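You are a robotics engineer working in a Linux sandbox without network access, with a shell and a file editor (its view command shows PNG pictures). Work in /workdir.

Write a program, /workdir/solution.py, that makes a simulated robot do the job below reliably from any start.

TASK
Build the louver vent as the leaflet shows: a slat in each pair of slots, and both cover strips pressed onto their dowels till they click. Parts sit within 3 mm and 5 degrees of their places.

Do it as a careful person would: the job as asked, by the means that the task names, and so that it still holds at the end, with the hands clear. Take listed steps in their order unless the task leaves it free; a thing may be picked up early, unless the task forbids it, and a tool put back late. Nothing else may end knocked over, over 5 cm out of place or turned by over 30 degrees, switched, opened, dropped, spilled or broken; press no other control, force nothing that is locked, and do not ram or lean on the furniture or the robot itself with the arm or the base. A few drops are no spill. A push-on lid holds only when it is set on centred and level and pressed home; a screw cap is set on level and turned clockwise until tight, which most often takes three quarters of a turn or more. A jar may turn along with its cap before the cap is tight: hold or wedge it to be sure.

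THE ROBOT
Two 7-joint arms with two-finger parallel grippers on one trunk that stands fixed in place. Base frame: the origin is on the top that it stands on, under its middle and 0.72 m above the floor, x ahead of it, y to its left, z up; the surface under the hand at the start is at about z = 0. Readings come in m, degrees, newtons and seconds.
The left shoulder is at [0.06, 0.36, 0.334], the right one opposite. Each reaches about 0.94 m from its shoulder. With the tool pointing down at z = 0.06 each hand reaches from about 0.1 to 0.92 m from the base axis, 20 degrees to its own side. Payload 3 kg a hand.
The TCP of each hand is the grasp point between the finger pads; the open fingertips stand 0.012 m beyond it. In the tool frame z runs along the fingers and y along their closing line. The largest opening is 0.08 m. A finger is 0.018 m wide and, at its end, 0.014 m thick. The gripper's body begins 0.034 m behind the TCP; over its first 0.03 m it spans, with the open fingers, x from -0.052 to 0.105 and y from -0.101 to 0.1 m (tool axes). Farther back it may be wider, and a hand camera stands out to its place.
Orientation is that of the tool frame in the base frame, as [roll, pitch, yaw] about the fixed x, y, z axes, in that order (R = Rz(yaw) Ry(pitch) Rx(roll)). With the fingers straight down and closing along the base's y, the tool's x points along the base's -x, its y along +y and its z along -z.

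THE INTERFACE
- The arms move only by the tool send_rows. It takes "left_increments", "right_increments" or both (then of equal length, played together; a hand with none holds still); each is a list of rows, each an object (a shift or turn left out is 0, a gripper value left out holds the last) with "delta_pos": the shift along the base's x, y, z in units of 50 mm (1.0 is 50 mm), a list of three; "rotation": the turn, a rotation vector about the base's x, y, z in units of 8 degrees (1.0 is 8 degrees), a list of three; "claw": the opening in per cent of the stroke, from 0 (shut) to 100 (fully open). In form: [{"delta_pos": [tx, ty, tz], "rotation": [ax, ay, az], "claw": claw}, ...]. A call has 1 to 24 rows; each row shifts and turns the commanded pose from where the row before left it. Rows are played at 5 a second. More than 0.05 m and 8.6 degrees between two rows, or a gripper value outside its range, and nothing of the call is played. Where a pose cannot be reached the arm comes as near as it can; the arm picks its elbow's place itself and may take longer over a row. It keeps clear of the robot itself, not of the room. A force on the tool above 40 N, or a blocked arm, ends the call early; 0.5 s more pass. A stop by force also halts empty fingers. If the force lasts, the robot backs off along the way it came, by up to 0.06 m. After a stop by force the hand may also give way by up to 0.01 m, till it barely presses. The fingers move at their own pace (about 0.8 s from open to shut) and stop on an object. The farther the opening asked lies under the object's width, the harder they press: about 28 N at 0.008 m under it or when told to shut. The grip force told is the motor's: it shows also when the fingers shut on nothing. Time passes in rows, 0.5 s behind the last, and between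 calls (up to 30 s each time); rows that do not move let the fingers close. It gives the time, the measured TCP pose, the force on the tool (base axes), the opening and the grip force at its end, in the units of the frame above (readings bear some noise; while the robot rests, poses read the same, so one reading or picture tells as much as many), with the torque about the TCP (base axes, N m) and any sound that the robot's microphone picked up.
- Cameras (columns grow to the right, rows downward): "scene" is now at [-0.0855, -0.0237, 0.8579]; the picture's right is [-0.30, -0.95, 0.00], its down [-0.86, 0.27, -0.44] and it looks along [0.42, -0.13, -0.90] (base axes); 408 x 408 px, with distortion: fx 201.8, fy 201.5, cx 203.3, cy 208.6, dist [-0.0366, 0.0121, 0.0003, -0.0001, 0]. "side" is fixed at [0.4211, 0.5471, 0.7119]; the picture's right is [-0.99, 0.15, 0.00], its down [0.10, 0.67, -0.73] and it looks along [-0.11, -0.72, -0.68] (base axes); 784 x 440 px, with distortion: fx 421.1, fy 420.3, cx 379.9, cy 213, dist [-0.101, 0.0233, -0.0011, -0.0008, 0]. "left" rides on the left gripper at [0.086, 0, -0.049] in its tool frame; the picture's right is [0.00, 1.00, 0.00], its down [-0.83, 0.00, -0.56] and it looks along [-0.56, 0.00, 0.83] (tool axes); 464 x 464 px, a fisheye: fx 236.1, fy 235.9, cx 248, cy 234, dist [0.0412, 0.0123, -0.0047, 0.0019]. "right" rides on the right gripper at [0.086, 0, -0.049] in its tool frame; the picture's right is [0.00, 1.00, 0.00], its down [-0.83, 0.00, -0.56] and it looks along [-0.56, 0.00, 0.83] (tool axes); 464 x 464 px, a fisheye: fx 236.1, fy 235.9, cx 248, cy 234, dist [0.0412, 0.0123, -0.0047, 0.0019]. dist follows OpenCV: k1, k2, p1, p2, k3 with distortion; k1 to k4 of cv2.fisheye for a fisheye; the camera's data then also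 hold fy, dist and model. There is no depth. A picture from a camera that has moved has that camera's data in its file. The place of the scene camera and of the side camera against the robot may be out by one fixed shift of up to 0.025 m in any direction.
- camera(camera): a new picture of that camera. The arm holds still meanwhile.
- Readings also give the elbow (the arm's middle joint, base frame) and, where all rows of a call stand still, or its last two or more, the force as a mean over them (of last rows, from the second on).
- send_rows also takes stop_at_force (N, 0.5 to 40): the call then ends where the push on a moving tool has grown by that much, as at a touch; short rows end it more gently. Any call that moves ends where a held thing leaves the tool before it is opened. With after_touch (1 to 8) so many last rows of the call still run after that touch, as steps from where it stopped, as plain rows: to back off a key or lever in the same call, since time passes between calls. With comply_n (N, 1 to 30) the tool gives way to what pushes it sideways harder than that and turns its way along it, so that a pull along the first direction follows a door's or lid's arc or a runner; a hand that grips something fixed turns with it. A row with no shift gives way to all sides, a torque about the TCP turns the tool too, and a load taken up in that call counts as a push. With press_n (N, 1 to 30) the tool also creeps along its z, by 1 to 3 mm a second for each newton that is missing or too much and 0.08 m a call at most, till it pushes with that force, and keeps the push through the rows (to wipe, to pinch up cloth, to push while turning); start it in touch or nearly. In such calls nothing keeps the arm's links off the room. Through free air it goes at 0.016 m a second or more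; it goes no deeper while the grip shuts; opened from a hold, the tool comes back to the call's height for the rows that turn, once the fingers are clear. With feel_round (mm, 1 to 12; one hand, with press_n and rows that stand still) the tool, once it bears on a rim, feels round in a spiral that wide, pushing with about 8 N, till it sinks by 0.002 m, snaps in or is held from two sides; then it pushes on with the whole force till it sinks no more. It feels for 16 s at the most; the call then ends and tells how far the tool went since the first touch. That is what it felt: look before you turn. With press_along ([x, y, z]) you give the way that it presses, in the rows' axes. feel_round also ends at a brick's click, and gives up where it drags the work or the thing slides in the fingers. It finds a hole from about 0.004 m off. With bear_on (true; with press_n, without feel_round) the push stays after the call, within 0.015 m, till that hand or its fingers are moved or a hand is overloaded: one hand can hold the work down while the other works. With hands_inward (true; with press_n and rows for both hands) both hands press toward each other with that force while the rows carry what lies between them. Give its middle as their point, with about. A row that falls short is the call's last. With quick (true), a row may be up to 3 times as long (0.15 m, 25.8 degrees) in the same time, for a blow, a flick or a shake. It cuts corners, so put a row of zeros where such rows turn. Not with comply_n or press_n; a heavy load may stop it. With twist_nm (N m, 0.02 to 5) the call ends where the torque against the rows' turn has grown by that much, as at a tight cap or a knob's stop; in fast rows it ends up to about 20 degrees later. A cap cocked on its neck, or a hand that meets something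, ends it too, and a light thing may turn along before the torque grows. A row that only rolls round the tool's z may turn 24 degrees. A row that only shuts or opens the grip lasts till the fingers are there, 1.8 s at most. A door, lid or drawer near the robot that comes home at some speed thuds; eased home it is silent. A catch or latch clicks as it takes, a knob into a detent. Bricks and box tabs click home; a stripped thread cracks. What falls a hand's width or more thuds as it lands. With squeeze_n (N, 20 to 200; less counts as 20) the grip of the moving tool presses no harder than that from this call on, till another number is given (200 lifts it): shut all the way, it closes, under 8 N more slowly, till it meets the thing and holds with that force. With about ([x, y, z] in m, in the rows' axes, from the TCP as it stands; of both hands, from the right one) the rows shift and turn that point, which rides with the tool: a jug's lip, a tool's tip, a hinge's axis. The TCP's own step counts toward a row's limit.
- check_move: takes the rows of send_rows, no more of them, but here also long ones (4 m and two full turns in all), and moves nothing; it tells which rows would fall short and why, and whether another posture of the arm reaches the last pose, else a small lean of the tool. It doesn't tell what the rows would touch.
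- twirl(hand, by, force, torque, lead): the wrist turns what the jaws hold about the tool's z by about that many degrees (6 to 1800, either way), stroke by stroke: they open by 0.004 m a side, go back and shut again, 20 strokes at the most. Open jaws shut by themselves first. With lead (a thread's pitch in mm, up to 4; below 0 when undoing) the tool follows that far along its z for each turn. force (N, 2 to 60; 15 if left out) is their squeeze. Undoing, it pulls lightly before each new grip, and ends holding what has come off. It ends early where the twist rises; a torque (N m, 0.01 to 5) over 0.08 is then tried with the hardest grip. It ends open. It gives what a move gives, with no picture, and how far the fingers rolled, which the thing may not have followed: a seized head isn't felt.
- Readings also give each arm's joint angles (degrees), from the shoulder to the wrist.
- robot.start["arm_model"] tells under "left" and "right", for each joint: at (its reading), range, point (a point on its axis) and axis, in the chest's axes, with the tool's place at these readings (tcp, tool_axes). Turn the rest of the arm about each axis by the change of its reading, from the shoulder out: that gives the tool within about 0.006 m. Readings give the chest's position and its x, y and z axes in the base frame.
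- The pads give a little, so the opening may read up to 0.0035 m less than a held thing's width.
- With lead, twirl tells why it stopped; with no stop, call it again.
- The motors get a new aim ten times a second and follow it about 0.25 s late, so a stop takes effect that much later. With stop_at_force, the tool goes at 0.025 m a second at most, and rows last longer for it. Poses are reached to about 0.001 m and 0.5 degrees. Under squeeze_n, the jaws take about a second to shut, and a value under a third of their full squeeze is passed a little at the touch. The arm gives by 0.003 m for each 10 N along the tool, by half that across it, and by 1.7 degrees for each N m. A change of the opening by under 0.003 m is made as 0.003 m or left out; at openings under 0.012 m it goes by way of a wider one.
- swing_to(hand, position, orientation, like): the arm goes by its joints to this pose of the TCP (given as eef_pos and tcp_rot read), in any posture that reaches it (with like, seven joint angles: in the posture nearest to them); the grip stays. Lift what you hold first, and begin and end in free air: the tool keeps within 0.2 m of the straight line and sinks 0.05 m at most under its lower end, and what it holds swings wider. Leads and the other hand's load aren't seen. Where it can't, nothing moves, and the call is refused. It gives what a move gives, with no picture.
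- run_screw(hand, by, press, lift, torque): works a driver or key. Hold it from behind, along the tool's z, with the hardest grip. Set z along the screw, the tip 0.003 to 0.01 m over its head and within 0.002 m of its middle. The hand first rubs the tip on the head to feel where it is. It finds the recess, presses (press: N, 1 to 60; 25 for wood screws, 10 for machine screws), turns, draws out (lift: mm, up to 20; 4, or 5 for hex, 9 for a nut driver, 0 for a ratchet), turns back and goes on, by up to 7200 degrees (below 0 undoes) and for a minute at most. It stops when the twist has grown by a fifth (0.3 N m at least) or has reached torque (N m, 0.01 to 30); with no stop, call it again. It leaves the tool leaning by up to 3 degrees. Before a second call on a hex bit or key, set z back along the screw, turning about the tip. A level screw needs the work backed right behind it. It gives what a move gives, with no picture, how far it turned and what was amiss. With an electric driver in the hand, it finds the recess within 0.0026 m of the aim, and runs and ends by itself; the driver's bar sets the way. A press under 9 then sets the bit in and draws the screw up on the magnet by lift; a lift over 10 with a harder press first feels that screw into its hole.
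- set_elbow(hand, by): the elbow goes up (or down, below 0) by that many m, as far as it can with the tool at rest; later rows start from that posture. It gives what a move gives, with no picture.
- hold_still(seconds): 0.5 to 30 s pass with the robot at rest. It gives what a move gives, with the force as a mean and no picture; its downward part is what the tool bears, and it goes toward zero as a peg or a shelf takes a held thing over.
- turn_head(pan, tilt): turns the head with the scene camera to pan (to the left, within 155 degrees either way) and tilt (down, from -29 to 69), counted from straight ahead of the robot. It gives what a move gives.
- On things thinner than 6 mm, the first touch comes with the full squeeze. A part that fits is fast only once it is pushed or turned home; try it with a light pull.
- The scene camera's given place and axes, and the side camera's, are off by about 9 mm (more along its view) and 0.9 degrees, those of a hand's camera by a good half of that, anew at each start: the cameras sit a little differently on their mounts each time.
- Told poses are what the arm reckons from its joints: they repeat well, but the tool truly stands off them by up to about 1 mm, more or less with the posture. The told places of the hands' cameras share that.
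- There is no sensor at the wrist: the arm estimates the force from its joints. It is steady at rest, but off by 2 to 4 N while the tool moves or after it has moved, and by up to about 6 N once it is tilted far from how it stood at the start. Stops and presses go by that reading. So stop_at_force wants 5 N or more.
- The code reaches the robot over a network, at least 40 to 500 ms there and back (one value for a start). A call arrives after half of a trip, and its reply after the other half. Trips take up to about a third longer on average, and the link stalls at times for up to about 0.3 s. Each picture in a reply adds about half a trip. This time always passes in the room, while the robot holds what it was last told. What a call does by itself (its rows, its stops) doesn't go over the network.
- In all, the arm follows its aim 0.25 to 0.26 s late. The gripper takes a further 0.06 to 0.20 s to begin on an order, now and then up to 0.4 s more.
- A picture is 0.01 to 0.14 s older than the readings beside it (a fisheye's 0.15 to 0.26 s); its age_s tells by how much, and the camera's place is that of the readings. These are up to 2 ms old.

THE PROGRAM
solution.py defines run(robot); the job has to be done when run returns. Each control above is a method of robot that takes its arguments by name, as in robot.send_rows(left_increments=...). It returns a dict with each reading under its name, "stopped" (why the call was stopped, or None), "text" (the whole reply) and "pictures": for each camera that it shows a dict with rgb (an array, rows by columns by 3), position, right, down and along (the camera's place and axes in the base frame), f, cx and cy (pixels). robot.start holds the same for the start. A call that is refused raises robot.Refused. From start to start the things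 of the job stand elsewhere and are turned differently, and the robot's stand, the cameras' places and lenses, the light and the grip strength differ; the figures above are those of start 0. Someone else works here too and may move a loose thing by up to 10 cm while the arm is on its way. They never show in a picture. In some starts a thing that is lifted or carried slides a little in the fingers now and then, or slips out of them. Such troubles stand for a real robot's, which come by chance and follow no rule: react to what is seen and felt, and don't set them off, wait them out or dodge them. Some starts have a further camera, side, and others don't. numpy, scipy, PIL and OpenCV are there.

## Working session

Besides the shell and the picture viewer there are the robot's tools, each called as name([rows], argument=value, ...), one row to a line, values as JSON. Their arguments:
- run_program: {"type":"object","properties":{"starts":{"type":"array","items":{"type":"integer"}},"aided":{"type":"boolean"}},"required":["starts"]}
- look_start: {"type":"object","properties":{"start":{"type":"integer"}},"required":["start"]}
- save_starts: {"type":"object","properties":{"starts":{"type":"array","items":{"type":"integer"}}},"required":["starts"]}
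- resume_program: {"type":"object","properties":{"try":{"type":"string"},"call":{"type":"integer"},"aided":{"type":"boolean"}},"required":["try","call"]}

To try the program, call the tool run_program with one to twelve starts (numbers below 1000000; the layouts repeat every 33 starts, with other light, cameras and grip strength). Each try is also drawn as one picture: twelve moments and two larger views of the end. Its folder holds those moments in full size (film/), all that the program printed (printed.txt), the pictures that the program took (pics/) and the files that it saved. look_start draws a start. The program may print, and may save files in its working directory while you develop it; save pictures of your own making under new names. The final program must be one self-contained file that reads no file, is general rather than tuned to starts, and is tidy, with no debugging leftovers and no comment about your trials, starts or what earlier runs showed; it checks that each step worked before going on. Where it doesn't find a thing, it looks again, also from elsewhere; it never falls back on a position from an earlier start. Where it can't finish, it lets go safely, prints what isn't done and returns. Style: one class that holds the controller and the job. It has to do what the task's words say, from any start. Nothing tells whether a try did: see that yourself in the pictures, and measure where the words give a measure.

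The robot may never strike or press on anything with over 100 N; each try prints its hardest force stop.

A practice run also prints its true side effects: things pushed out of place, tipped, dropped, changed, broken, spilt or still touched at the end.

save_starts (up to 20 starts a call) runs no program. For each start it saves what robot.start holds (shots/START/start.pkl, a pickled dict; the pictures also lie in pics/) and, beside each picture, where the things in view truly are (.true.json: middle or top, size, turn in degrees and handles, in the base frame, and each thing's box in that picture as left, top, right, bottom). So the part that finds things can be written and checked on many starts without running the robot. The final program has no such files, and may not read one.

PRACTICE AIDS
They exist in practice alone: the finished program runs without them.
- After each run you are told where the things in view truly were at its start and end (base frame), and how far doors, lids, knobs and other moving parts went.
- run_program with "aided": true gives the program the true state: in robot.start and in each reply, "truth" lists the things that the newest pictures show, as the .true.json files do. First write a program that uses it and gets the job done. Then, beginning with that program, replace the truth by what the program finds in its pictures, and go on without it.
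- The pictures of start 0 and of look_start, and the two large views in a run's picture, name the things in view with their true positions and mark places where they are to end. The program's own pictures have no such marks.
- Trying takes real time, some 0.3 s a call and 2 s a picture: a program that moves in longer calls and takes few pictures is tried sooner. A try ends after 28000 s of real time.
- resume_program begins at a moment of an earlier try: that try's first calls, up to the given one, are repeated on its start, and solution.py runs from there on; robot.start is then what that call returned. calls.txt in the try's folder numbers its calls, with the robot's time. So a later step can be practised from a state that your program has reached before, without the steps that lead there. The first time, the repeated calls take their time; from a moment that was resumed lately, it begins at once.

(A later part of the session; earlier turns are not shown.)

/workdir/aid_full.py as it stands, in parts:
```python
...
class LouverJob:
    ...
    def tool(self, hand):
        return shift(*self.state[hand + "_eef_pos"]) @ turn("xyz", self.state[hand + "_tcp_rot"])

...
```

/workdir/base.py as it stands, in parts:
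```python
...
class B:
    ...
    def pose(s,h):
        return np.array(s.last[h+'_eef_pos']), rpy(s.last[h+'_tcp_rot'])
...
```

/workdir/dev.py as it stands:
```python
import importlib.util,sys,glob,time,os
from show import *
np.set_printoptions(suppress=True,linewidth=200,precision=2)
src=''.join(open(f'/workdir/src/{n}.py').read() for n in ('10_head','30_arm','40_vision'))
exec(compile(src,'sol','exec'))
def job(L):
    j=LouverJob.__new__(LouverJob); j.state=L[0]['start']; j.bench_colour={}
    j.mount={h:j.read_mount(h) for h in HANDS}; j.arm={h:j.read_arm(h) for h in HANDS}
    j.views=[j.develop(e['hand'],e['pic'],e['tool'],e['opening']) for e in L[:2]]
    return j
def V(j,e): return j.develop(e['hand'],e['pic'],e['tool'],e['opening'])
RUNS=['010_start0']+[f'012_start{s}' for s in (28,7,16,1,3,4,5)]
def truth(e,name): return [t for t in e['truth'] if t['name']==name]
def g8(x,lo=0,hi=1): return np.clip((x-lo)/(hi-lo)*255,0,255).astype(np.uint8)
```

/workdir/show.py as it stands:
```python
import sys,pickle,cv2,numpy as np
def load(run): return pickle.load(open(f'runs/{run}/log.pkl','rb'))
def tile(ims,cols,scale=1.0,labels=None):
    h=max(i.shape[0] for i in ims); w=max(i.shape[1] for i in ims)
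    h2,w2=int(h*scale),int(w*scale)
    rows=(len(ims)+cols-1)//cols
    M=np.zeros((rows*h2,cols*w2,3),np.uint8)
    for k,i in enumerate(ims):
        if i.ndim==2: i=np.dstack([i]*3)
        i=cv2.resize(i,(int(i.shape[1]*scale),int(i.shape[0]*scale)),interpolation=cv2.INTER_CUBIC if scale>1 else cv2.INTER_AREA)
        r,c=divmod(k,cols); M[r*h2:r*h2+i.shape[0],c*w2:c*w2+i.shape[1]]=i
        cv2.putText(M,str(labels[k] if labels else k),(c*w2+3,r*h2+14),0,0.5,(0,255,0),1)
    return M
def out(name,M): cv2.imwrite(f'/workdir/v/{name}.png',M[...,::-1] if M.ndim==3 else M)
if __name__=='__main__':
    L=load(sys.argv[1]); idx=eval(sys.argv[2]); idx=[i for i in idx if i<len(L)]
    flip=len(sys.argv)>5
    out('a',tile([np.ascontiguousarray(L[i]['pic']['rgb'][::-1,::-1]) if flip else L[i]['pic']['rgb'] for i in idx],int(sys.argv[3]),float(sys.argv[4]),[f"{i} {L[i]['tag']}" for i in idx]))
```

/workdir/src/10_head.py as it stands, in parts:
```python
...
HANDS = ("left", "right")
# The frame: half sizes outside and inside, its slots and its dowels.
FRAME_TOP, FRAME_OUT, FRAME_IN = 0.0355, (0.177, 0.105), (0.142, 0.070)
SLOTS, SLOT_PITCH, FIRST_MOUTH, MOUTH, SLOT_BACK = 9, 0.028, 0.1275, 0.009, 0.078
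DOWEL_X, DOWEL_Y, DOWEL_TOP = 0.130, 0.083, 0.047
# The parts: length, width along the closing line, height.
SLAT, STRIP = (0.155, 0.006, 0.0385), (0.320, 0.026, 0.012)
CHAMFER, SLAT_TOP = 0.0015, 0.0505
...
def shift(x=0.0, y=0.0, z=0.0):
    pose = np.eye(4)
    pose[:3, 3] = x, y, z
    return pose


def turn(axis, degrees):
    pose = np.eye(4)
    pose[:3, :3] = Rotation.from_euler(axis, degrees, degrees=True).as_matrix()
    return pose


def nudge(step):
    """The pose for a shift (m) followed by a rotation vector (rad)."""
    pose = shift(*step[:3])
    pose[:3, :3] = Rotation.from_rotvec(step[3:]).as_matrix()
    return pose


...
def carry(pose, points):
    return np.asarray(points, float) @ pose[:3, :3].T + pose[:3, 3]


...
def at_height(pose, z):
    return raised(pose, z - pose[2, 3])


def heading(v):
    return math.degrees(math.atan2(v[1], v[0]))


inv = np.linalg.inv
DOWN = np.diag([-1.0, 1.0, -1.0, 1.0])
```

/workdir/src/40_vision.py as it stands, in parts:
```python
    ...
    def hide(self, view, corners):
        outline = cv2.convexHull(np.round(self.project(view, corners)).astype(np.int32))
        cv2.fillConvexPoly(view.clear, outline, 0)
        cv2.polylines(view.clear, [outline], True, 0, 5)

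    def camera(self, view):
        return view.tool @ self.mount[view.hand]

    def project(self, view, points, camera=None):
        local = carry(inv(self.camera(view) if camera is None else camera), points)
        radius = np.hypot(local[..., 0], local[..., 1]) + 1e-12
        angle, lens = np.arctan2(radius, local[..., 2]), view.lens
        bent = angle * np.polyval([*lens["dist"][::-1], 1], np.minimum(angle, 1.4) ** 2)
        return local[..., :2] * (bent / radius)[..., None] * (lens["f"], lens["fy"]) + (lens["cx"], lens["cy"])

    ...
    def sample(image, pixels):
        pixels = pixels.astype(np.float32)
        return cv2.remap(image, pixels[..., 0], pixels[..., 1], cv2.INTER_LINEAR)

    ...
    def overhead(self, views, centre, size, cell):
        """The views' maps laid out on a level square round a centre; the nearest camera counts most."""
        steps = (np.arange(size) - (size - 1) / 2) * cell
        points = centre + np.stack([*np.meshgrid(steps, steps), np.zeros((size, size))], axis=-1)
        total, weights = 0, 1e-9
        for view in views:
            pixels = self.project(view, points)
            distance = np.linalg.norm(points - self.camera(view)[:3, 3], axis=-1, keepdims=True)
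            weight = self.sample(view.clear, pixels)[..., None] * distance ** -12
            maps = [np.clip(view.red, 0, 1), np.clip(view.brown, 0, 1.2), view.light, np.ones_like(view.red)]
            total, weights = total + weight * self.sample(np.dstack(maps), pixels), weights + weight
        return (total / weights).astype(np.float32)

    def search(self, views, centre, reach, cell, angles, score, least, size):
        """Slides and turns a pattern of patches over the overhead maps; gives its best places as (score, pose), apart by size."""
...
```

```bash
cd /workdir; python3 - <<'E'
s=open('src/40_vision.py').read()
s=s.replace("""            maps = [np.clip(view.red, 0, 1), np.clip(view.brown, 0, 1.2), view.light, np.ones_like(view.red)]
""","""            yellow = (cv2.blur(view.brown, (3, 3)) > 1.25) & (view.light > np.median(view.light))
            brown = np.clip(view.brown, 0, 1) * (1 - cv2.dilate(yellow.astype(np.uint8), np.ones((7, 7))))
            maps = [np.clip(view.red, 0, 1), brown, view.light, np.ones_like(view.red)]
""")
s+='''
    # ---------------------------------------------------------------- measuring things by their edges

    @staticmethod
    def edge(start, end, count, inward):
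        """Points of a straight edge, each with the edge's direction and the side on which the part lies."""
        start, along = np.array(start, float), np.subtract(end, start)
        return [(start + along * (i + 0.5) / count, along / np.linalg.norm(along), inward) for i in range(count)]

    def frame_edges(self):
        (x_out, y_out), (x_in, y_in), z, edges = FRAME_OUT, FRAME_IN, FRAME_TOP, []
        for s in (-1, 1):
            edges += self.edge((s * x_out, -y_out, z), (s * x_out, y_out, z), 30, (-s, 0, 0))
            edges += self.edge((-x_out, s * y_out, z), (x_out, s * y_out, z), 50, (0, -s, 0))
            edges += self.edge((s * x_in, -y_in, z), (s * x_in, y_in, z), 25, (s, 0, 0))
            for slot in range(SLOTS):
                high = FIRST_MOUTH - slot * SLOT_PITCH + MOUTH / 2
                low = high - MOUTH
                edges += self.edge((low - 0.002, s * y_in, z), (high - SLOT_PITCH + 0.002, s * y_in, z), 4, (0, s, 0))
                edges += self.edge((low + 0.0015, s * SLOT_BACK, z), (low + 0.005, s * SLOT_BACK, z), 2, (0, s, 0))
                for x, side in ((low, -1), (high, 1)):
                    edges += self.edge((x, s * (y_in + 0.002), z), (x, s * (SLOT_BACK - 0.002), z), 2, (side, 0, 0))
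        return np.array(edges)

    def strip_edges(self):
        x, y, edges = STRIP[0] / 2, STRIP[1] / 2, []
        for s in (-1, 1):
            edges += self.edge((-x, s * y, 0), (x, s * y, 0), 60, (0, -s, 0))
            edges += self.edge((s * x, -y + 0.002, 0), (s * x, y - 0.002, 0), 12, (-s, 0, 0))
            for angle in np.linspace(0, 2 * np.pi, 24, endpoint=False):
                out = np.array([math.cos(angle), math.sin(angle), 0])
                edges.append((HOLE / 2 * out + (s * DOWEL_X, 0, 0), (-out[1], out[0], 0), out))
        return np.array(edges)

    def slat_edges(self, eye, size=SLAT):
        """The outline of a chamfered slat as it is seen from a point in its own frame."""
        edges = []
        for (axis, count), s in itertools.product(((0, 12), (1, 50)), (-1, 1)):
            half, out, along = size[axis] / 2, s * np.eye(3)[axis], np.eye(3)[1 - axis] * (size[1 - axis] / 2 - CHAMFER)
            corners = (half - CHAMFER, 0), (half, CHAMFER), (half, size[2] - CHAMFER), (half - CHAMFER, size[2])
            reach, depth = max(corners, key=lambda corner: math.atan2(corner[0] - eye @ out, corner[1] - eye[2]))
            middle = reach * out + (0, 0, depth)
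            edges += self.edge(middle - along, middle + along, count, -out)
        return np.array(edges)

    def trace(self, view, image, pixels, normals, spans):
        """How far along its normal from each pixel the image steps up most, and whether it does so clearly."""
        steps = np.arange(-2 * math.ceil(spans.max()) - 7, 2 * math.ceil(spans.max()) + 8) / 2
        line, sideways = pixels[:, None] + steps[:, None] * normals[:, None], (normals[:, ::-1] * (1, -1))[:, None]

        def rise(picture):
            profile = sum(self.sample(picture, line + k * sideways) for k in (-1, 0, 1)) / 3
            return profile[:, 4:] - profile[:, :-4]

        kind, colour, steps = rise(image), np.linalg.norm(rise(view.rgb), axis=2), steps[2:-2]
        clear = self.sample(view.clear, line)[:, 2:-2]
        best = np.argmax(kind * clear * np.exp(-(steps / spans[:, None]) ** 4), axis=1)
        colour = colour * (np.abs(steps - steps[best][:, None]) < 2.1)
        weight = np.maximum(colour - 0.6 * colour.max(axis=1, keepdims=True), 0) + 1e-9
        return (weight * steps).sum(axis=1) / weight.sum(axis=1), kind[np.arange(len(best)), best] > 0.06

    def fit(self, views, edges, channel, pose, doubt, mount_doubt=(0, 0)):
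        """Moves a pose, by about its doubt (3 shifts, 3 turns), till the edges lie on steps of a channel in the views.

        Gives the pose, the share of the visible edge points that were met, and the change of the camera's mount.
        """
        scale = np.r_[doubt[:3], np.radians(doubt[3:]), [mount_doubt[0]] * 3, [math.radians(mount_doubt[1])] * 3]
        change, met = np.zeros(12), 0.0

        def pixels(view, points, values):
            return self.project(view, carry(pose @ nudge((values * scale)[:6]), points), self.camera(view) @ nudge((values * scale)[6:]))

        for trust in (1.0, 0.7, 0.45, 0.3, 0.15, 0.07, 0.0, 0.0):
            found, shown = [], 0
            for view in views:
                points, along, inward = edges[self.sample(view.clear, pixels(view, edges[:, 0], change)[None])[0] > 0].transpose(1, 0, 2)
                if not len(points):
                    continue
                at = pixels(view, points, change)
                normals = (pixels(view, points + 1e-4 * along, change) - at)[:, ::-1] * (1, -1)
                normals *= np.sign(((pixels(view, points + 1e-4 * inward, change) - at) * normals).sum(axis=1, keepdims=True))
                normals /= np.linalg.norm(normals, axis=1, keepdims=True) + 1e-12
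                slopes = np.stack([((pixels(view, points, change + 0.01 * unit) - at) * normals).sum(axis=1) * 100 for unit in np.eye(12)], axis=1)
                spans = np.minimum(2.5 + 2.5 * trust * np.linalg.norm(slopes, axis=1), 70)
                misses, good = self.trace(view, channel(view), at, normals, spans)
                found.append(np.column_stack([slopes, misses, spans])[good])
                shown += len(points)
            if not found:
                break
            table = np.concatenate(found)
            slopes, misses, spans, step = table[:, :12], table[:, 12], table[:, 13], np.zeros(12)
            for _ in range(8):
                weights = 0.1 / ((spans / 8) ** 2 + (misses - slopes @ step) ** 2)
                step = np.linalg.solve(slopes.T * weights @ slopes + np.eye(12), slopes.T * weights @ misses - change)
            change, met = change + step, np.sum(np.abs(misses - slopes @ step) < 0.8) / shown
        return SimpleNamespace(pose=pose @ nudge((change * scale)[:6]), met=met, mount=nudge((change * scale)[6:]))
'''
open('src/40_vision.py','w').write(s)
s=open('src/10_head.py').read().replace("DOWEL_X, DOWEL_Y, DOWEL_TOP = 0.130, 0.083, 0.047","DOWEL_X, DOWEL_Y, DOWEL_TOP, HOLE = 0.130, 0.083, 0.047, 0.0066")
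open('src/10_head.py','w').write(s)
E
cat >> dev.py <<'E'
light=lambda v:v.light
brown=lambda v:v.brown
def six(T): return np.r_[T[:3,3]*1e3,Rotation.from_matrix(T[:3,:3]).as_rotvec(degrees=True)]
def calib(j,L,verbose=False,n=4):
    f=j.search(j.views,(0.35,0,0.025),0.5,0.005,range(0,180,4),j.frame_score,0.1,(0.3,0.2))[0][1]
    E=j.frame_edges(); j.frames={}
    t=[t for t in L[0]['start']['truth'] if t['name']=='louver frame'][0]; j.true=shift(*t['centre'][:2])@turn('z',t['yaw'])
    for h in HANDS:
        vs=[V(j,e) for e in L if e['tag']=='cal' and e['hand']==h][:n]
        c=at_height(j.search(vs[:1],f[:3,3],0.04,0.002,heading(f[:,0])+np.arange(-5,6),j.frame_score,0.1,(0.3,0.2))[0][1],0)
        r=[j.fit(vs[:1],E,light,c@turn('z',a),(.005,.005,.004,.7,.7,1.5)) for a in (0,180)]
        b=max(r,key=lambda x:x.met)
        flat=shift(*b.pose[:2,3])@turn('z',heading(b.pose[:,0]))
        r2=j.fit(vs,E,light,flat,(.002,.002,.001,.15,.15,.3),(.003,.5))
        j.mount[h]=j.mount[h]@r2.mount; m=r2.mount
        r3=j.fit(vs,E,light,r2.pose,(.001,.001,.001,.1,.1,.1),(.001,.2))
        j.mount[h]=j.mount[h]@r3.mount; j.frames[h]=r3.pose
        if verbose: print(' ',h[0],np.round([x.met for x in r+[r2,r3]],2),six(inv(j.true)@r3.pose),six(m@r3.mount),np.abs(six(r3.mount)).max().round(2))
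E
python3 - <<'E'
exec(open('dev.py').read())
for r in RUNS:
    L=load(r); j=job(L); t=time.time(); print(r); calib(j,L,True); j=job(L); calib(j,L,True,3)
print(time.time()-t)
E
```

```text
010_start0
  l [0.78 0.96 0.91 0.91] [-0.14  0.17  0.48  0.09  0.09  0.12] [-1.75  0.03 -4.53 -0.04  0.62  0.24] 0.05
  r [0.77 0.95 0.87 0.87] [-0.1  -0.04  0.39 -0.04 -0.03  0.16] [-3.   -1.09  1.13 -0.4  -0.11 -0.29] 0.03
  l [0.78 0.96 0.89 0.9 ] [-0.05  0.19  1.71  0.05  0.05  0.39] [-1.94  0.96 -5.51  0.05  0.69 -0.02] 0.49
  r [0.77 0.95 0.85 0.85] [-0.15 -0.04  0.73 -0.01 -0.02  0.07] [-3.01 -0.91  0.85 -0.39 -0.12 -0.18] 0.12
012_start28
  l [0.77 0.97 0.93 0.94] [-0.02 -0.44  0.48  0.02  0.11  0.05] [-4.17  5.73  0.18 -0.3  -0.13 -0.3 ] 0.07
  r [0.73 0.88 0.86 0.86] [-0.69 -0.88 -0.01 -0.12  0.08 -0.18] [-3.82  1.25  3.33 -0.18  0.3  -0.29] 0.08
  l [0.77 0.97 0.93 0.93] [ 0.03 -0.47 -0.14  0.04  0.13  0.11] [-4.27  5.48  0.78 -0.29 -0.09 -0.36] 0.07
  r [0.73 0.88 0.85 0.85] [-0.75 -0.89  0.29 -0.06  0.11 -0.28] [-3.88  1.72  3.15 -0.09  0.3  -0.18] 0.08
012_start7
  l [0.81 0.98 0.88 0.88] [-0.29 -0.34  0.44 -0.11 -0.   -0.05] [-1.4   0.82  4.12  0.19  0.39  0.14] 0.04
  r [0.79 0.95 0.83 0.83] [-0.73 -0.54  2.49 -0.09  0.02  0.3 ] [ 0.37  0.82 -7.53 -0.59 -0.57  0.11] 0.27
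  l [0.81 0.98 0.88 0.88] [-0.28 -0.38  0.16 -0.07 -0.04  0.06] [-1.45  0.93  4.42  0.24  0.42  0.04] 0.03
  r [0.79 0.95 0.86 0.86] [-0.77 -0.64 -0.13 -0.06 -0.11  0.45] [ 0.65 -0.32 -5.41 -0.62 -0.59 -0.06] 0.07
012_start16
  l [0.77 0.95 0.89 0.89] [ 0.07 -0.22  0.24  0.09 -0.06  0.3 ] [ 3.26 -5.66  1.27  0.27  0.45  0.29] 0.06
  r [0.49 0.48 0.69 0.68] [  1.32  -0.08   1.17  -0.     0.1  179.65] [ 5.53  1.29 -9.89 -0.56 -0.31 -0.01] 0.32
  l [0.77 0.95 0.87 0.87] [ 0.13 -0.2   1.24  0.03 -0.06  0.39] [ 3.09 -5.04  0.48  0.32  0.49  0.2 ] 0.19
  r [0.49 0.48 0.65 0.66] [  1.57  -0.59  -0.08  -0.09  -0.19 179.64] [ 6.35 -0.05 -9.16 -0.65 -0.49  0.03] 0.31
012_start1
  l [0.79 0.98 0.92 0.92] [ 0.6  -0.26 -0.45 -0.   -0.02  0.06] [ 4.54  5.32  2.12  0.08  0.2  -0.14] 0.04
  r [0.79 0.97 0.89 0.89] [ 0.25 -0.08  1.02 -0.02 -0.11  0.08] [ 4.21 -1.56 -2.46  0.04  0.02  0.23] 0.08
  l [0.79 0.98 0.92 0.92] [ 0.64 -0.27 -0.13  0.01  0.03  0.05] [ 4.46  5.5   1.91  0.1   0.21 -0.12] 0.06
  r [0.79 0.97 0.88 0.89] [ 0.29 -0.09  0.88  0.02 -0.11  0.13] [ 4.14 -1.68 -2.32  0.03  0.04  0.2 ] 0.21
012_start3
  l [0.46 0.43 0.73 0.72] [  0.44  -2.45  -0.81   0.07  -0.42 179.8 ] [ 3.05  5.5  -7.58 -0.29 -0.41 -0.15] 0.16
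  r [0.77 0.96 0.88 0.88] [ 0.32  0.26  0.2   0.02 -0.03  0.05] [2.5  2.01 5.05 0.04 0.39 0.26] 0.03
  l [0.46 0.43 0.31 0.32] [   0.03  -10.84   -0.95   -0.12    0.05 -179.86] [-3.25  1.46  0.03  1.4   1.1   0.4 ] 0.7
  r [0.77 0.96 0.88 0.88] [ 0.37  0.25  0.36  0.07 -0.03  0.17] [2.38 2.33 5.   0.1  0.44 0.15] 0.04
012_start4
  l [0.77 0.96 0.9  0.9 ] [-0.04  0.13  0.59  0.02 -0.08  0.2 ] [ 5.69  2.36  4.8  -0.13  0.19  0.29] 0.05
  r [0.77 0.96 0.89 0.89] [-0.08 -0.11  0.7   0.03 -0.12  0.33] [-3.08  1.87  0.21 -0.29  0.22 -0.18] 0.05
  l [0.77 0.96 0.89 0.89] [ 0.    0.15  0.7  -0.01 -0.08  0.27] [ 5.7   2.5   4.71 -0.11  0.2   0.21] 0.09
  r [0.77 0.96 0.88 0.88] [-0.17 -0.1   0.79  0.01 -0.06  0.07] [-2.98  1.66  0.09 -0.33  0.16  0.08] 0.18
012_start5
  l [0.78 0.96 0.85 0.85] [-0.07 -0.44  1.06  0.04  0.07  0.03] [-1.32 -1.64 -0.09  0.26  0.49 -0.27] 0.08
  r [0.77 0.98 0.92 0.92] [ 0.14 -0.35  0.38  0.02 -0.02  0.3 ] [ 4.27 -5.93 -1.4  -0.79  1.42  0.23] 0.07
  l [0.78 0.96 0.85 0.85] [-0.17 -0.43  2.06  0.02  0.06 -0.12] [-1.17 -0.93 -0.99  0.32  0.44 -0.14] 0.49
  r [0.77 0.98 0.91 0.91] [ 0.17 -0.36  0.92  0.06  0.03  0.24] [ 4.2  -5.77 -1.81 -0.79  1.42  0.32] 0.14
1.728581428527832
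```

```bash
cd /workdir; sed -i 's/FRAME_TOP, FRAME_OUT, FRAME_IN = 0.0355/FRAME_TOP, FRAME_OUT, FRAME_IN = 0.036/' src/10_head.py
python3 - <<'E'
s=open('dev.py').read()
s=s.replace("r=[j.fit(vs[:1],E,light,c@turn('z',a),(.005,.005,.004,.7,.7,1.5)) for a in (0,180)]","r=[j.fit(vs[:1],E,light,c@turn('z',a)@shift(z=z),(.004,.004,.005,.7,.7,1.0)) for a in (0,180) for z in (-.009,0,.009)]")
s=s.replace("""        r2=j.fit(vs,E,light,flat,(.002,.002,.001,.15,.15,.3),(.003,.5))
        j.mount[h]=j.mount[h]@r2.mount; m=r2.mount
        r3=j.fit(vs,E,light,r2.pose,(.001,.001,.001,.1,.1,.1),(.001,.2))
""","""        m0=j.mount[h]; j.mount[h]=inv(vs[0].tool)@shift(z=-b.pose[2,3])@j.camera(vs[0])
        r2=j.fit(vs,E,light,flat,(.003,.003,.0001,.03,.03,.3),(.003,.5))
        j.mount[h]=j.mount[h]@r2.mount; m=inv(m0)@j.mount[h]
        r3=j.fit(vs,E,light,r2.pose,(.001,.001,.0001,.02,.02,.1),(.001,.2))
""")
open('dev.py','w').write(s)
E
cat > t_slat.py <<'E'
exec(open('dev.py').read())
def tp(t): return shift(*t['centre'][:2],SLAT_TOP)@turn('z',t['yaw']+90)@DOWN
A=[];B=[]
for r in (sys.argv[1:] or RUNS):
    L=load(r); j=job(L); print(r); calib(j,L,True)
    for e in L:
        if e['tag']!='pre' or e['tool'][2,3]>0.1: continue
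        v=V(j,e); t=min(truth(e,'louver slat'),key=lambda t:np.linalg.norm(t['centre']-e['tool'][:3,3])); T=tp(t)
        if T[:3,0]@e['tool'][:3,0]<0: T=T@turn('z',180)
        f=j.search([v],T[:3,3]+[.003,.004,0],0.02,0.001,heading(T[:,0])+np.arange(-5.5,6,1.5),j.slat_score,0.2,(0.13,0.02))
        if not f: print('none'); continue
        p=f[0][1]@turn('x',180); 
        x=j.fit([v],j.slat_edges(carry(inv(p),j.camera(v)[:3,3])),lambda v:v.brown+0.5*v.light,p,(.002,.001,.0002,.05,.05,1.0))
        A.append(np.r_[f[0][0],six(inv(T)@p)[[0,1,5]],x.met,six(inv(T)@x.pose)[[0,1,2,5]]])
A=np.array(A); print(len(A)); print(np.percentile(A,[0,10,50,90,100],axis=0))
E
python3 t_slat.py
```

```text
010_start0
  l [0.78 0.78 0.45 0.96 0.96 0.96 0.91 0.91] [-0.12  0.19  0.02  0.02  0.02  0.15] [-1.6   0.17 -4.51 -0.01  0.58  0.19] 0.03
  r [0.77 0.77 0.77 0.95 0.95 0.95 0.87 0.87] [-0.09 -0.04 -0.02 -0.01 -0.01  0.19] [-3.06 -1.07  1.05 -0.4  -0.09 -0.31] 0.03
012_start28
  l [0.77 0.77 0.77 0.97 0.97 0.97 0.93 0.93] [ 0.03 -0.44  0.03  0.01  0.02  0.12] [-4.02  5.79  0.15 -0.29 -0.15 -0.4 ] 0.05
  r [0.73 0.73 0.73 0.88 0.88 0.88 0.86 0.86] [-0.59 -0.92 -0.06 -0.02  0.01 -0.07] [-3.73  1.42  2.91 -0.18  0.29 -0.41] 0.08
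012_start7
  l [0.81 0.81 0.81 0.98 0.98 0.98 0.88 0.88] [-0.27 -0.36 -0.   -0.02  0.   -0.03] [-1.43  0.75  4.04  0.17  0.4   0.11] 0.02
  r [0.79 0.79 0.55 0.95 0.95 0.44 0.8  0.8 ] [-0.9  -0.57  0.16 -0.01  0.01  0.13] [ 0.52 -0.32 -6.05 -0.67 -0.63  0.29] 0.06
012_start16
  l [0.77 0.77 0.77 0.95 0.95 0.95 0.89 0.89] [ 0.06 -0.22 -0.07  0.01 -0.02  0.27] [ 3.25 -5.43  1.15  0.3   0.46  0.33] 0.04
  r [0.77 0.46 0.49 0.96 0.96 0.49 0.9  0.9 ] [-0.91 -0.76  0.17 -0.01 -0.01 -0.47] [  3.81   0.69 -10.17  -0.53   0.15   0.38] 0.07
012_start1
  l [0.79 0.79 0.39 0.98 0.98 0.98 0.92 0.92] [ 0.71 -0.26 -0.16  0.   -0.02  0.18] [ 4.55  5.8   1.46  0.11  0.23 -0.26] 0.07
  r [0.79 0.79 0.79 0.97 0.97 0.97 0.88 0.89] [ 0.19 -0.09  0.07 -0.01 -0.01 -0.02] [ 4.06 -1.88 -2.11  0.01  0.05  0.35] 0.05
012_start3
  l [0.78 0.46 0.37 0.97 0.44 0.47 0.93 0.94] [-0.66 -1.14  0.04 -0.01  0.01 -0.12] [ 1.58  8.19 -7.87 -0.11 -0.07 -0.09] 0.05
  r [0.77 0.77 0.77 0.96 0.96 0.96 0.88 0.88] [ 0.34  0.27 -0.07  0.   -0.01  0.05] [2.52 2.18 4.87 0.06 0.39 0.27] 0.03
012_start4
  l [0.77 0.77 0.77 0.96 0.96 0.96 0.9  0.9 ] [-0.07  0.14 -0.    0.   -0.02  0.14] [ 5.61  2.33  4.88 -0.13  0.2   0.37] 0.04
  r [0.77 0.78 0.77 0.96 0.96 0.96 0.89 0.89] [-0.13 -0.11  0.01  0.   -0.02  0.23] [-3.22  1.76  0.36 -0.29  0.24 -0.06] 0.02
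012_start5
  l [0.78 0.78 0.78 0.96 0.96 0.96 0.83 0.83] [-0.09 -0.44  0.1   0.01  0.02  0.  ] [-1.27 -1.91  0.32  0.24  0.46 -0.25] 0.07
  r [0.77 0.78 0.78 0.98 0.98 0.98 0.92 0.92] [ 0.13 -0.35 -0.03  0.   -0.01  0.28] [ 4.28 -5.83 -1.48 -0.78  1.41  0.26] 0.06
41
[[ 1.25  0.71 -1.15 -0.5   0.56 -1.41 -0.83 -0.09 -0.71]
 [ 1.29  0.71 -0.42 -0.5   0.63 -0.62 -0.21 -0.08 -0.6 ]
 [ 1.38  2.04  0.32 -0.5   0.77 -0.19  0.33 -0.06 -0.1 ]
 [ 1.48  3.07  1.12  1.    0.91  0.95  1.67  0.01  0.39]
 [ 1.54  5.07  1.4   1.    0.93  1.94  1.98  0.1   1.  ]]
```

```bash
cd /workdir; cat >> dev.py <<'E'
def draw(j,v,items,scale=2,box=None):
    im=cv2.resize((v.rgb*(0.6+0.4*v.clear[...,None])).astype(np.uint8),None,fx=scale,fy=scale,interpolation=cv2.INTER_CUBIC)
    for (E,p),c in zip(items,[(0,255,0),(0,255,255),(255,0,255)]):
        for u,w in (j.project(v,carry(p,E[:,0]))+0.5)*scale-0.5:
            if 0<=u<im.shape[1] and 0<=w<im.shape[0]: cv2.circle(im,(int(round(u)),int(round(w))),1,c,-1)
    return im if box is None else np.ascontiguousarray(im[box[1]*scale:box[3]*scale,box[0]*scale:box[2]*scale])
E
cat > t_hand.py <<'E'
exec(open('dev.py').read())
A={'lift':[],'hover':[]};F=[];ims=[]
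for r in (sys.argv[1:] or RUNS[:4]+RUNS[6:7]):
    L=load(r); j=job(L); calib(j,L); E=j.frame_edges()
    for i,e in enumerate(L):
        if e['tag']=='pre' and e['tool'][2,3]<0.1:
            v=V(j,e); t=min(truth(e,'louver slat'),key=lambda t:np.linalg.norm(t['centre']-e['tool'][:3,3])); T=shift(*t['centre'][:2],SLAT_TOP)@turn('z',t['yaw']+90)@DOWN
            if T[:3,0]@e['tool'][:3,0]<0: T=T@turn('z',180)
            p=j.fit([v],j.slat_edges(carry(inv(T),j.camera(v)[:3,3])),lambda v:v.brown+0.5*v.light,T,(.002,.001,.0002,.05,.05,1.0)).pose
        if e['tag']=='lift' and e['opening']>0.003:
            g=inv(at_height(e['tool'],e['tool'][2,3]-0.0625))@p
            pitch=math.degrees(math.atan2(-g[2,0],g[0,0])); grip=shift(g[0,3],0,g[2,3])@turn('y',pitch)
        if e['tag'] in A and e['opening']>0.003:
            v=V(j,e); P=v.tool@grip; S=j.slat_edges(carry(inv(P),j.camera(v)[:3,3]))
            x=j.fit([v],S,brown,P,(.004,.0005,.002,.3,2,.4))
            t=min(truth(e,'louver slat'),key=lambda t:np.linalg.norm(t['centre']-e['tool'][:3,3]))
            A[e['tag']].append(np.r_[x.met,six(inv(P)@x.pose),carry(inv(x.pose),t['centre'])*1e3-[0,0,19.25],pitch])
            if e['tag']=='hover':
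                for u in np.linspace(-1,1,7)[:-1]:
                    j.hide(v,carry(x.pose,list(itertools.product((u*.0775,(u+1/3)*.0775),(-.003,.003),(0,.0385)))))
                f=j.fit([v],E,light,j.frames[v.hand],(.0015,.0015,.001,.3,.3,.3)); F.append(np.r_[f.met,six(inv(j.frames[v.hand])@f.pose)])
                if len(F)%7==1: ims.append(draw(j,v,[(S,x.pose),(E,f.pose)],2,(130,40,390,420)))
for k in A: print(k,len(A[k]),'met dx dy dz rx ry rz | truth-fit | pitch\n',np.percentile(A[k],[0,10,50,90,100],axis=0))
print('frame\n',np.percentile(F,[0,10,50,90,100],axis=0))
out('a',tile(ims,3,1))
E
python3 t_hand.py
```

```text
lift 41 met dx dy dz rx ry rz | truth-fit | pitch
 [[  0.6   -1.42  -0.39  -1.61  -0.24  -0.73  -0.15  -1.51  -1.9   -2.9  -18.3 ]
 [  0.65  -0.5   -0.16  -0.98  -0.13  -0.38  -0.1   -0.52  -1.36  -0.61 -17.9 ]
 [  0.81   0.1    0.06  -0.31  -0.     0.11   0.05   0.11  -0.15   0.42  -0.  ]
 [  0.93   0.69   0.45   0.44   0.12   0.75   0.23   0.64   0.46   1.41   0.2 ]
 [  0.99   1.64   0.51   2.74   0.18   1.9    0.42   1.04   1.     2.22   0.3 ]]
hover 41 met dx dy dz rx ry rz | truth-fit | pitch
 [[  0.68  -0.54  -0.16  -1.5   -0.23  -1.06  -0.29  -3.33  -2.44  -1.64 -18.3 ]
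 [  0.78  -0.09  -0.12  -0.88  -0.18  -0.72  -0.2   -2.76  -1.66  -0.81 -17.9 ]
 [  0.91   1.21   0.09  -0.05  -0.05  -0.06  -0.    -0.94  -0.21   0.21  -0.  ]
 [  0.99   2.61   0.44   1.14   0.09   0.57   0.34   0.15   0.25   0.98   0.2 ]
 [  1.     3.27   0.5    3.24   0.24   0.77   0.39   1.58   0.68   1.81   0.3 ]]
frame
 [[ 0.85 -0.8  -0.94 -0.27 -0.31 -0.04 -0.11]
 [ 0.88 -0.55 -0.32 -0.13 -0.28  0.   -0.05]
 [ 0.93 -0.07  0.2   0.03 -0.05  0.08  0.02]
 [ 0.97  0.21  0.6   0.5   0.03  0.17  0.06]
 [ 1.    0.39  1.24  1.06  0.1   0.2   0.14]]
```

View /workdir/v/a.png

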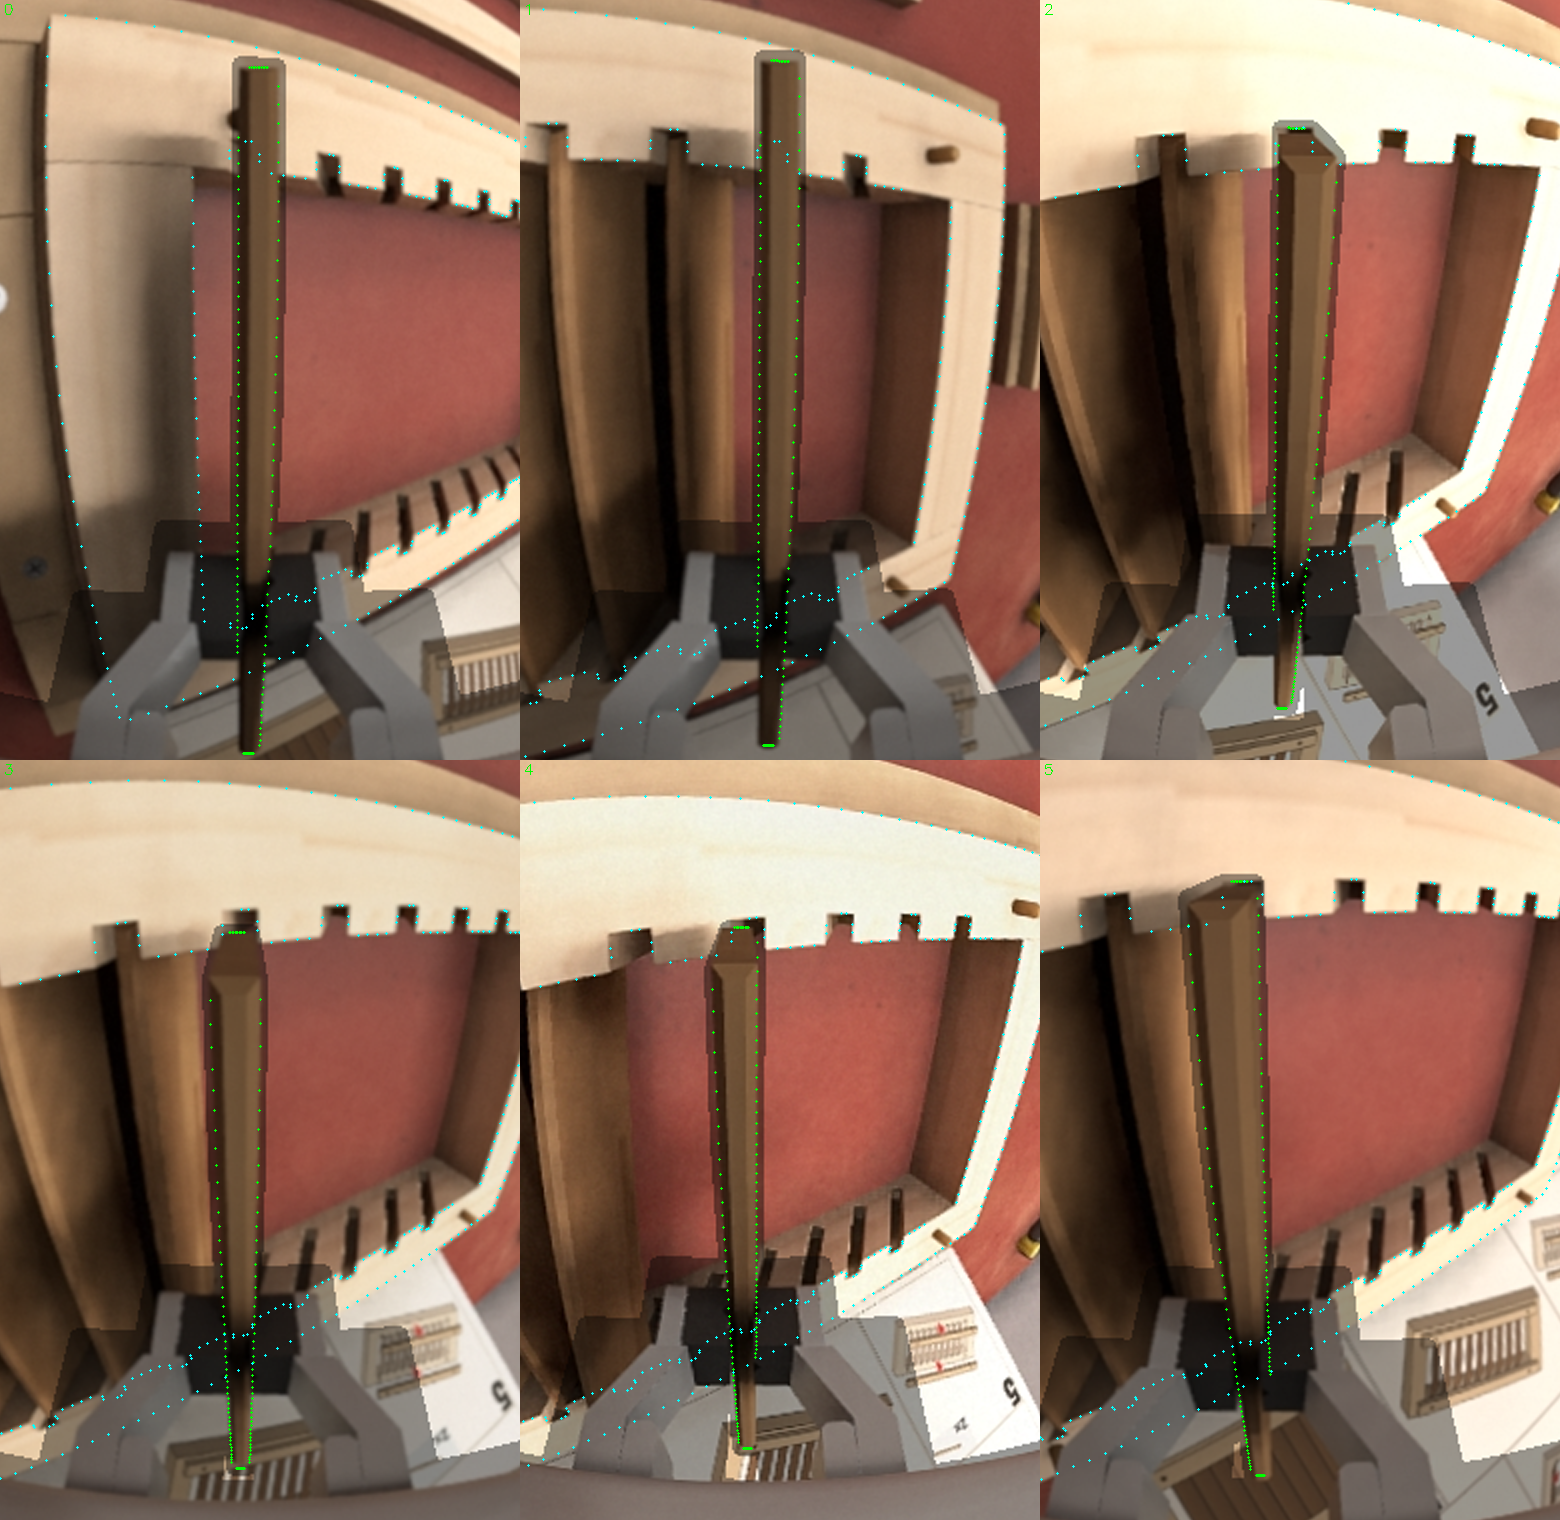

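```bash
cd /workdir; cat > t_strip.py <<'E'
exec(open('dev.py').read())
ims=[]
for r in (sys.argv[1:] or [RUNS[0],RUNS[1],RUNS[3],RUNS[4],RUNS[6]]):
    L=load(r); j=job(L); calib(j,L); E=j.frame_edges(); S=j.strip_edges(); print(r)
    for i,e in enumerate(L):
        if e['tag'] not in('spre','slift','shover'): continue
        v=V(j,e); t=min(truth(e,'cover strip'),key=lambda t:np.linalg.norm(t['centre']-e['tool'][:3,3])); T=shift(*t['centre'][:2],t['centre'][2]+.006)@turn('z',t['yaw'])@DOWN
        if T[:3,0]@e['tool'][:3,0]<0: T=T@turn('z',180)
        if e['tag']=='spre':
            f=j.search([v],T[:3,3]+[.003,.004,0],0.03,0.002,heading(T[:,0])+np.arange(-5.5,6,1),j.strip_score,0.3,(0.3,0.022))
            if not f: print(' none'); continue
            p=f[0][1]@turn('x',180)
            x=j.fit([v],S,light,p,(.004,.002,.0005,.1,.1,1.0)); print('  pre',round(f[0][0],2),six(inv(T)@p)[[0,1,5]],round(x.met,2),six(inv(T)@x.pose)); pre=x.pose; P=x.pose
        elif e['opening']>0.02:
            if e['tag']=='slift':
                g=inv(L[i-1]['tool'])@pre; pitch=math.degrees(math.atan2(-g[2,0],g[0,0])); grip=shift(g[0,3],0,g[2,3])@turn('y',pitch)
            P=v.tool@grip; x=j.fit([v],S,light,P,(.004,.0007,.002,.5,2,.4)); P0=P; P=x.pose
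            print('  ',e['tag'],round(x.met,2),six(inv(P0)@x.pose),six(inv(T)@x.pose)[:3])
        else: continue
        if len(ims)<8: ims.append(draw(j,v,[(S,P)],2,(150,0,350,400)))
out('a',tile(ims,4,1))
E
python3 t_strip.py
```

```text
010_start0
  pre 0.89 [-0.11 -2.9  -0.5 ] 0.99 [-0.56  0.62 -0.15 -0.   -0.07 -0.41]
   slift 0.84 [ 0.14  0.39 -0.07 -0.03 -0.19 -0.52] [ 0.38 -0.39 -0.12]
   shover 0.61 [ 0.66  0.76 -1.71 -0.07  0.41 -0.34] [ 0.88  0.18 -1.53]
  pre 0.89 [-1.85 -3.19  0.5 ] 1.0 [ 0.03  0.47 -0.13 -0.   -0.07  0.19]
   slift 0.8 [ 0.35 -0.11  0.02  0.01 -0.15  0.07] [ 0.29  0.09 -0.11]
   shover 0.63 [ 0.51 -0.44 -1.18  0.06  0.52 -0.1 ] [ 0.11 -0.43 -0.82]
012_start28
  pre 0.88 [-1.03 -5.1   0.5 ] 1.0 [-0.83 -0.78  0.38  0.   -0.05 -0.3 ]
   slift 0.78 [ 0.13  0.08 -0.05 -0.   -0.12 -0.34] [-0.69 -0.41  0.64]
   shover 0.78 [ 0.23 -0.42 -0.31  0.03 -1.26  0.31] [-0.46 -0.33  0.58]
  pre 0.91 [-0.04 -2.59 -0.5 ] 0.99 [-0.88  0.45  0.18  0.   -0.01 -0.6 ]
012_start16
  pre 0.9 [-1.56  4.39 -0.5 ] 0.97 [ 0.65  0.57  0.31 -0.   -0.07 -0.31]
   slift 0.75 [-0.07  0.37  0.02 -0.02  0.03 -0.42] [-0.38 -0.29  0.42]
   shover 0.46 [-0.06 -0.11  1.26 -0.08  0.09 -0.53] [ 0.09 -0.84  2.97]
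  pre 0.92 [ 2.15  2.84 -1.5 ] 1.0 [ 0.36  0.09  0.2  -0.    0.01 -0.68]
012_start1
  pre 0.91 [-1.69  0.65 -0.5 ] 0.99 [ 0.08  0.12 -0.12 -0.   -0.05 -0.05]
   slift 0.74 [ 0.39  0.1  -0.12 -0.02 -0.08  0.1 ] [-0.24  0.64  0.28]
   shover 0.62 [ 0.31  0.14 -0.02 -0.03 -0.2   0.09] [-0.06  0.13  0.19]
  pre 0.87 [31.46 -0.95  2.5 ] 0.66 [32.4  -0.91  0.13 -0.   -0.01 -0.5 ]
   slift 0.9 [ 3.2   0.13  0.29 -0.01  0.01 -0.23] [36.59 -0.65  1.2 ]
   shover 0.89 [-0.05 -0.54 -3.95  0.03  0.66 -0.21] [32.6  -0.09 -2.94]
012_start4
  pre 0.51 [-0.1   3.18 -0.5 ] 1.0 [-1.02  0.12  0.29  0.   -0.03  0.18]
   slift 0.82 [ 0.11  0.33  0.06 -0.04  0.01 -0.16] [-0.62 -0.13  0.93]
   shover 0.65 [ 0.37  0.27 -0.51 -0.02 -0.34 -0.11] [ 0.27  0.35 -0.5 ]
  pre 0.85 [3.13 2.79 0.5 ] 0.99 [-0.67  0.16  0.17  0.   -0.02  0.3 ]
```

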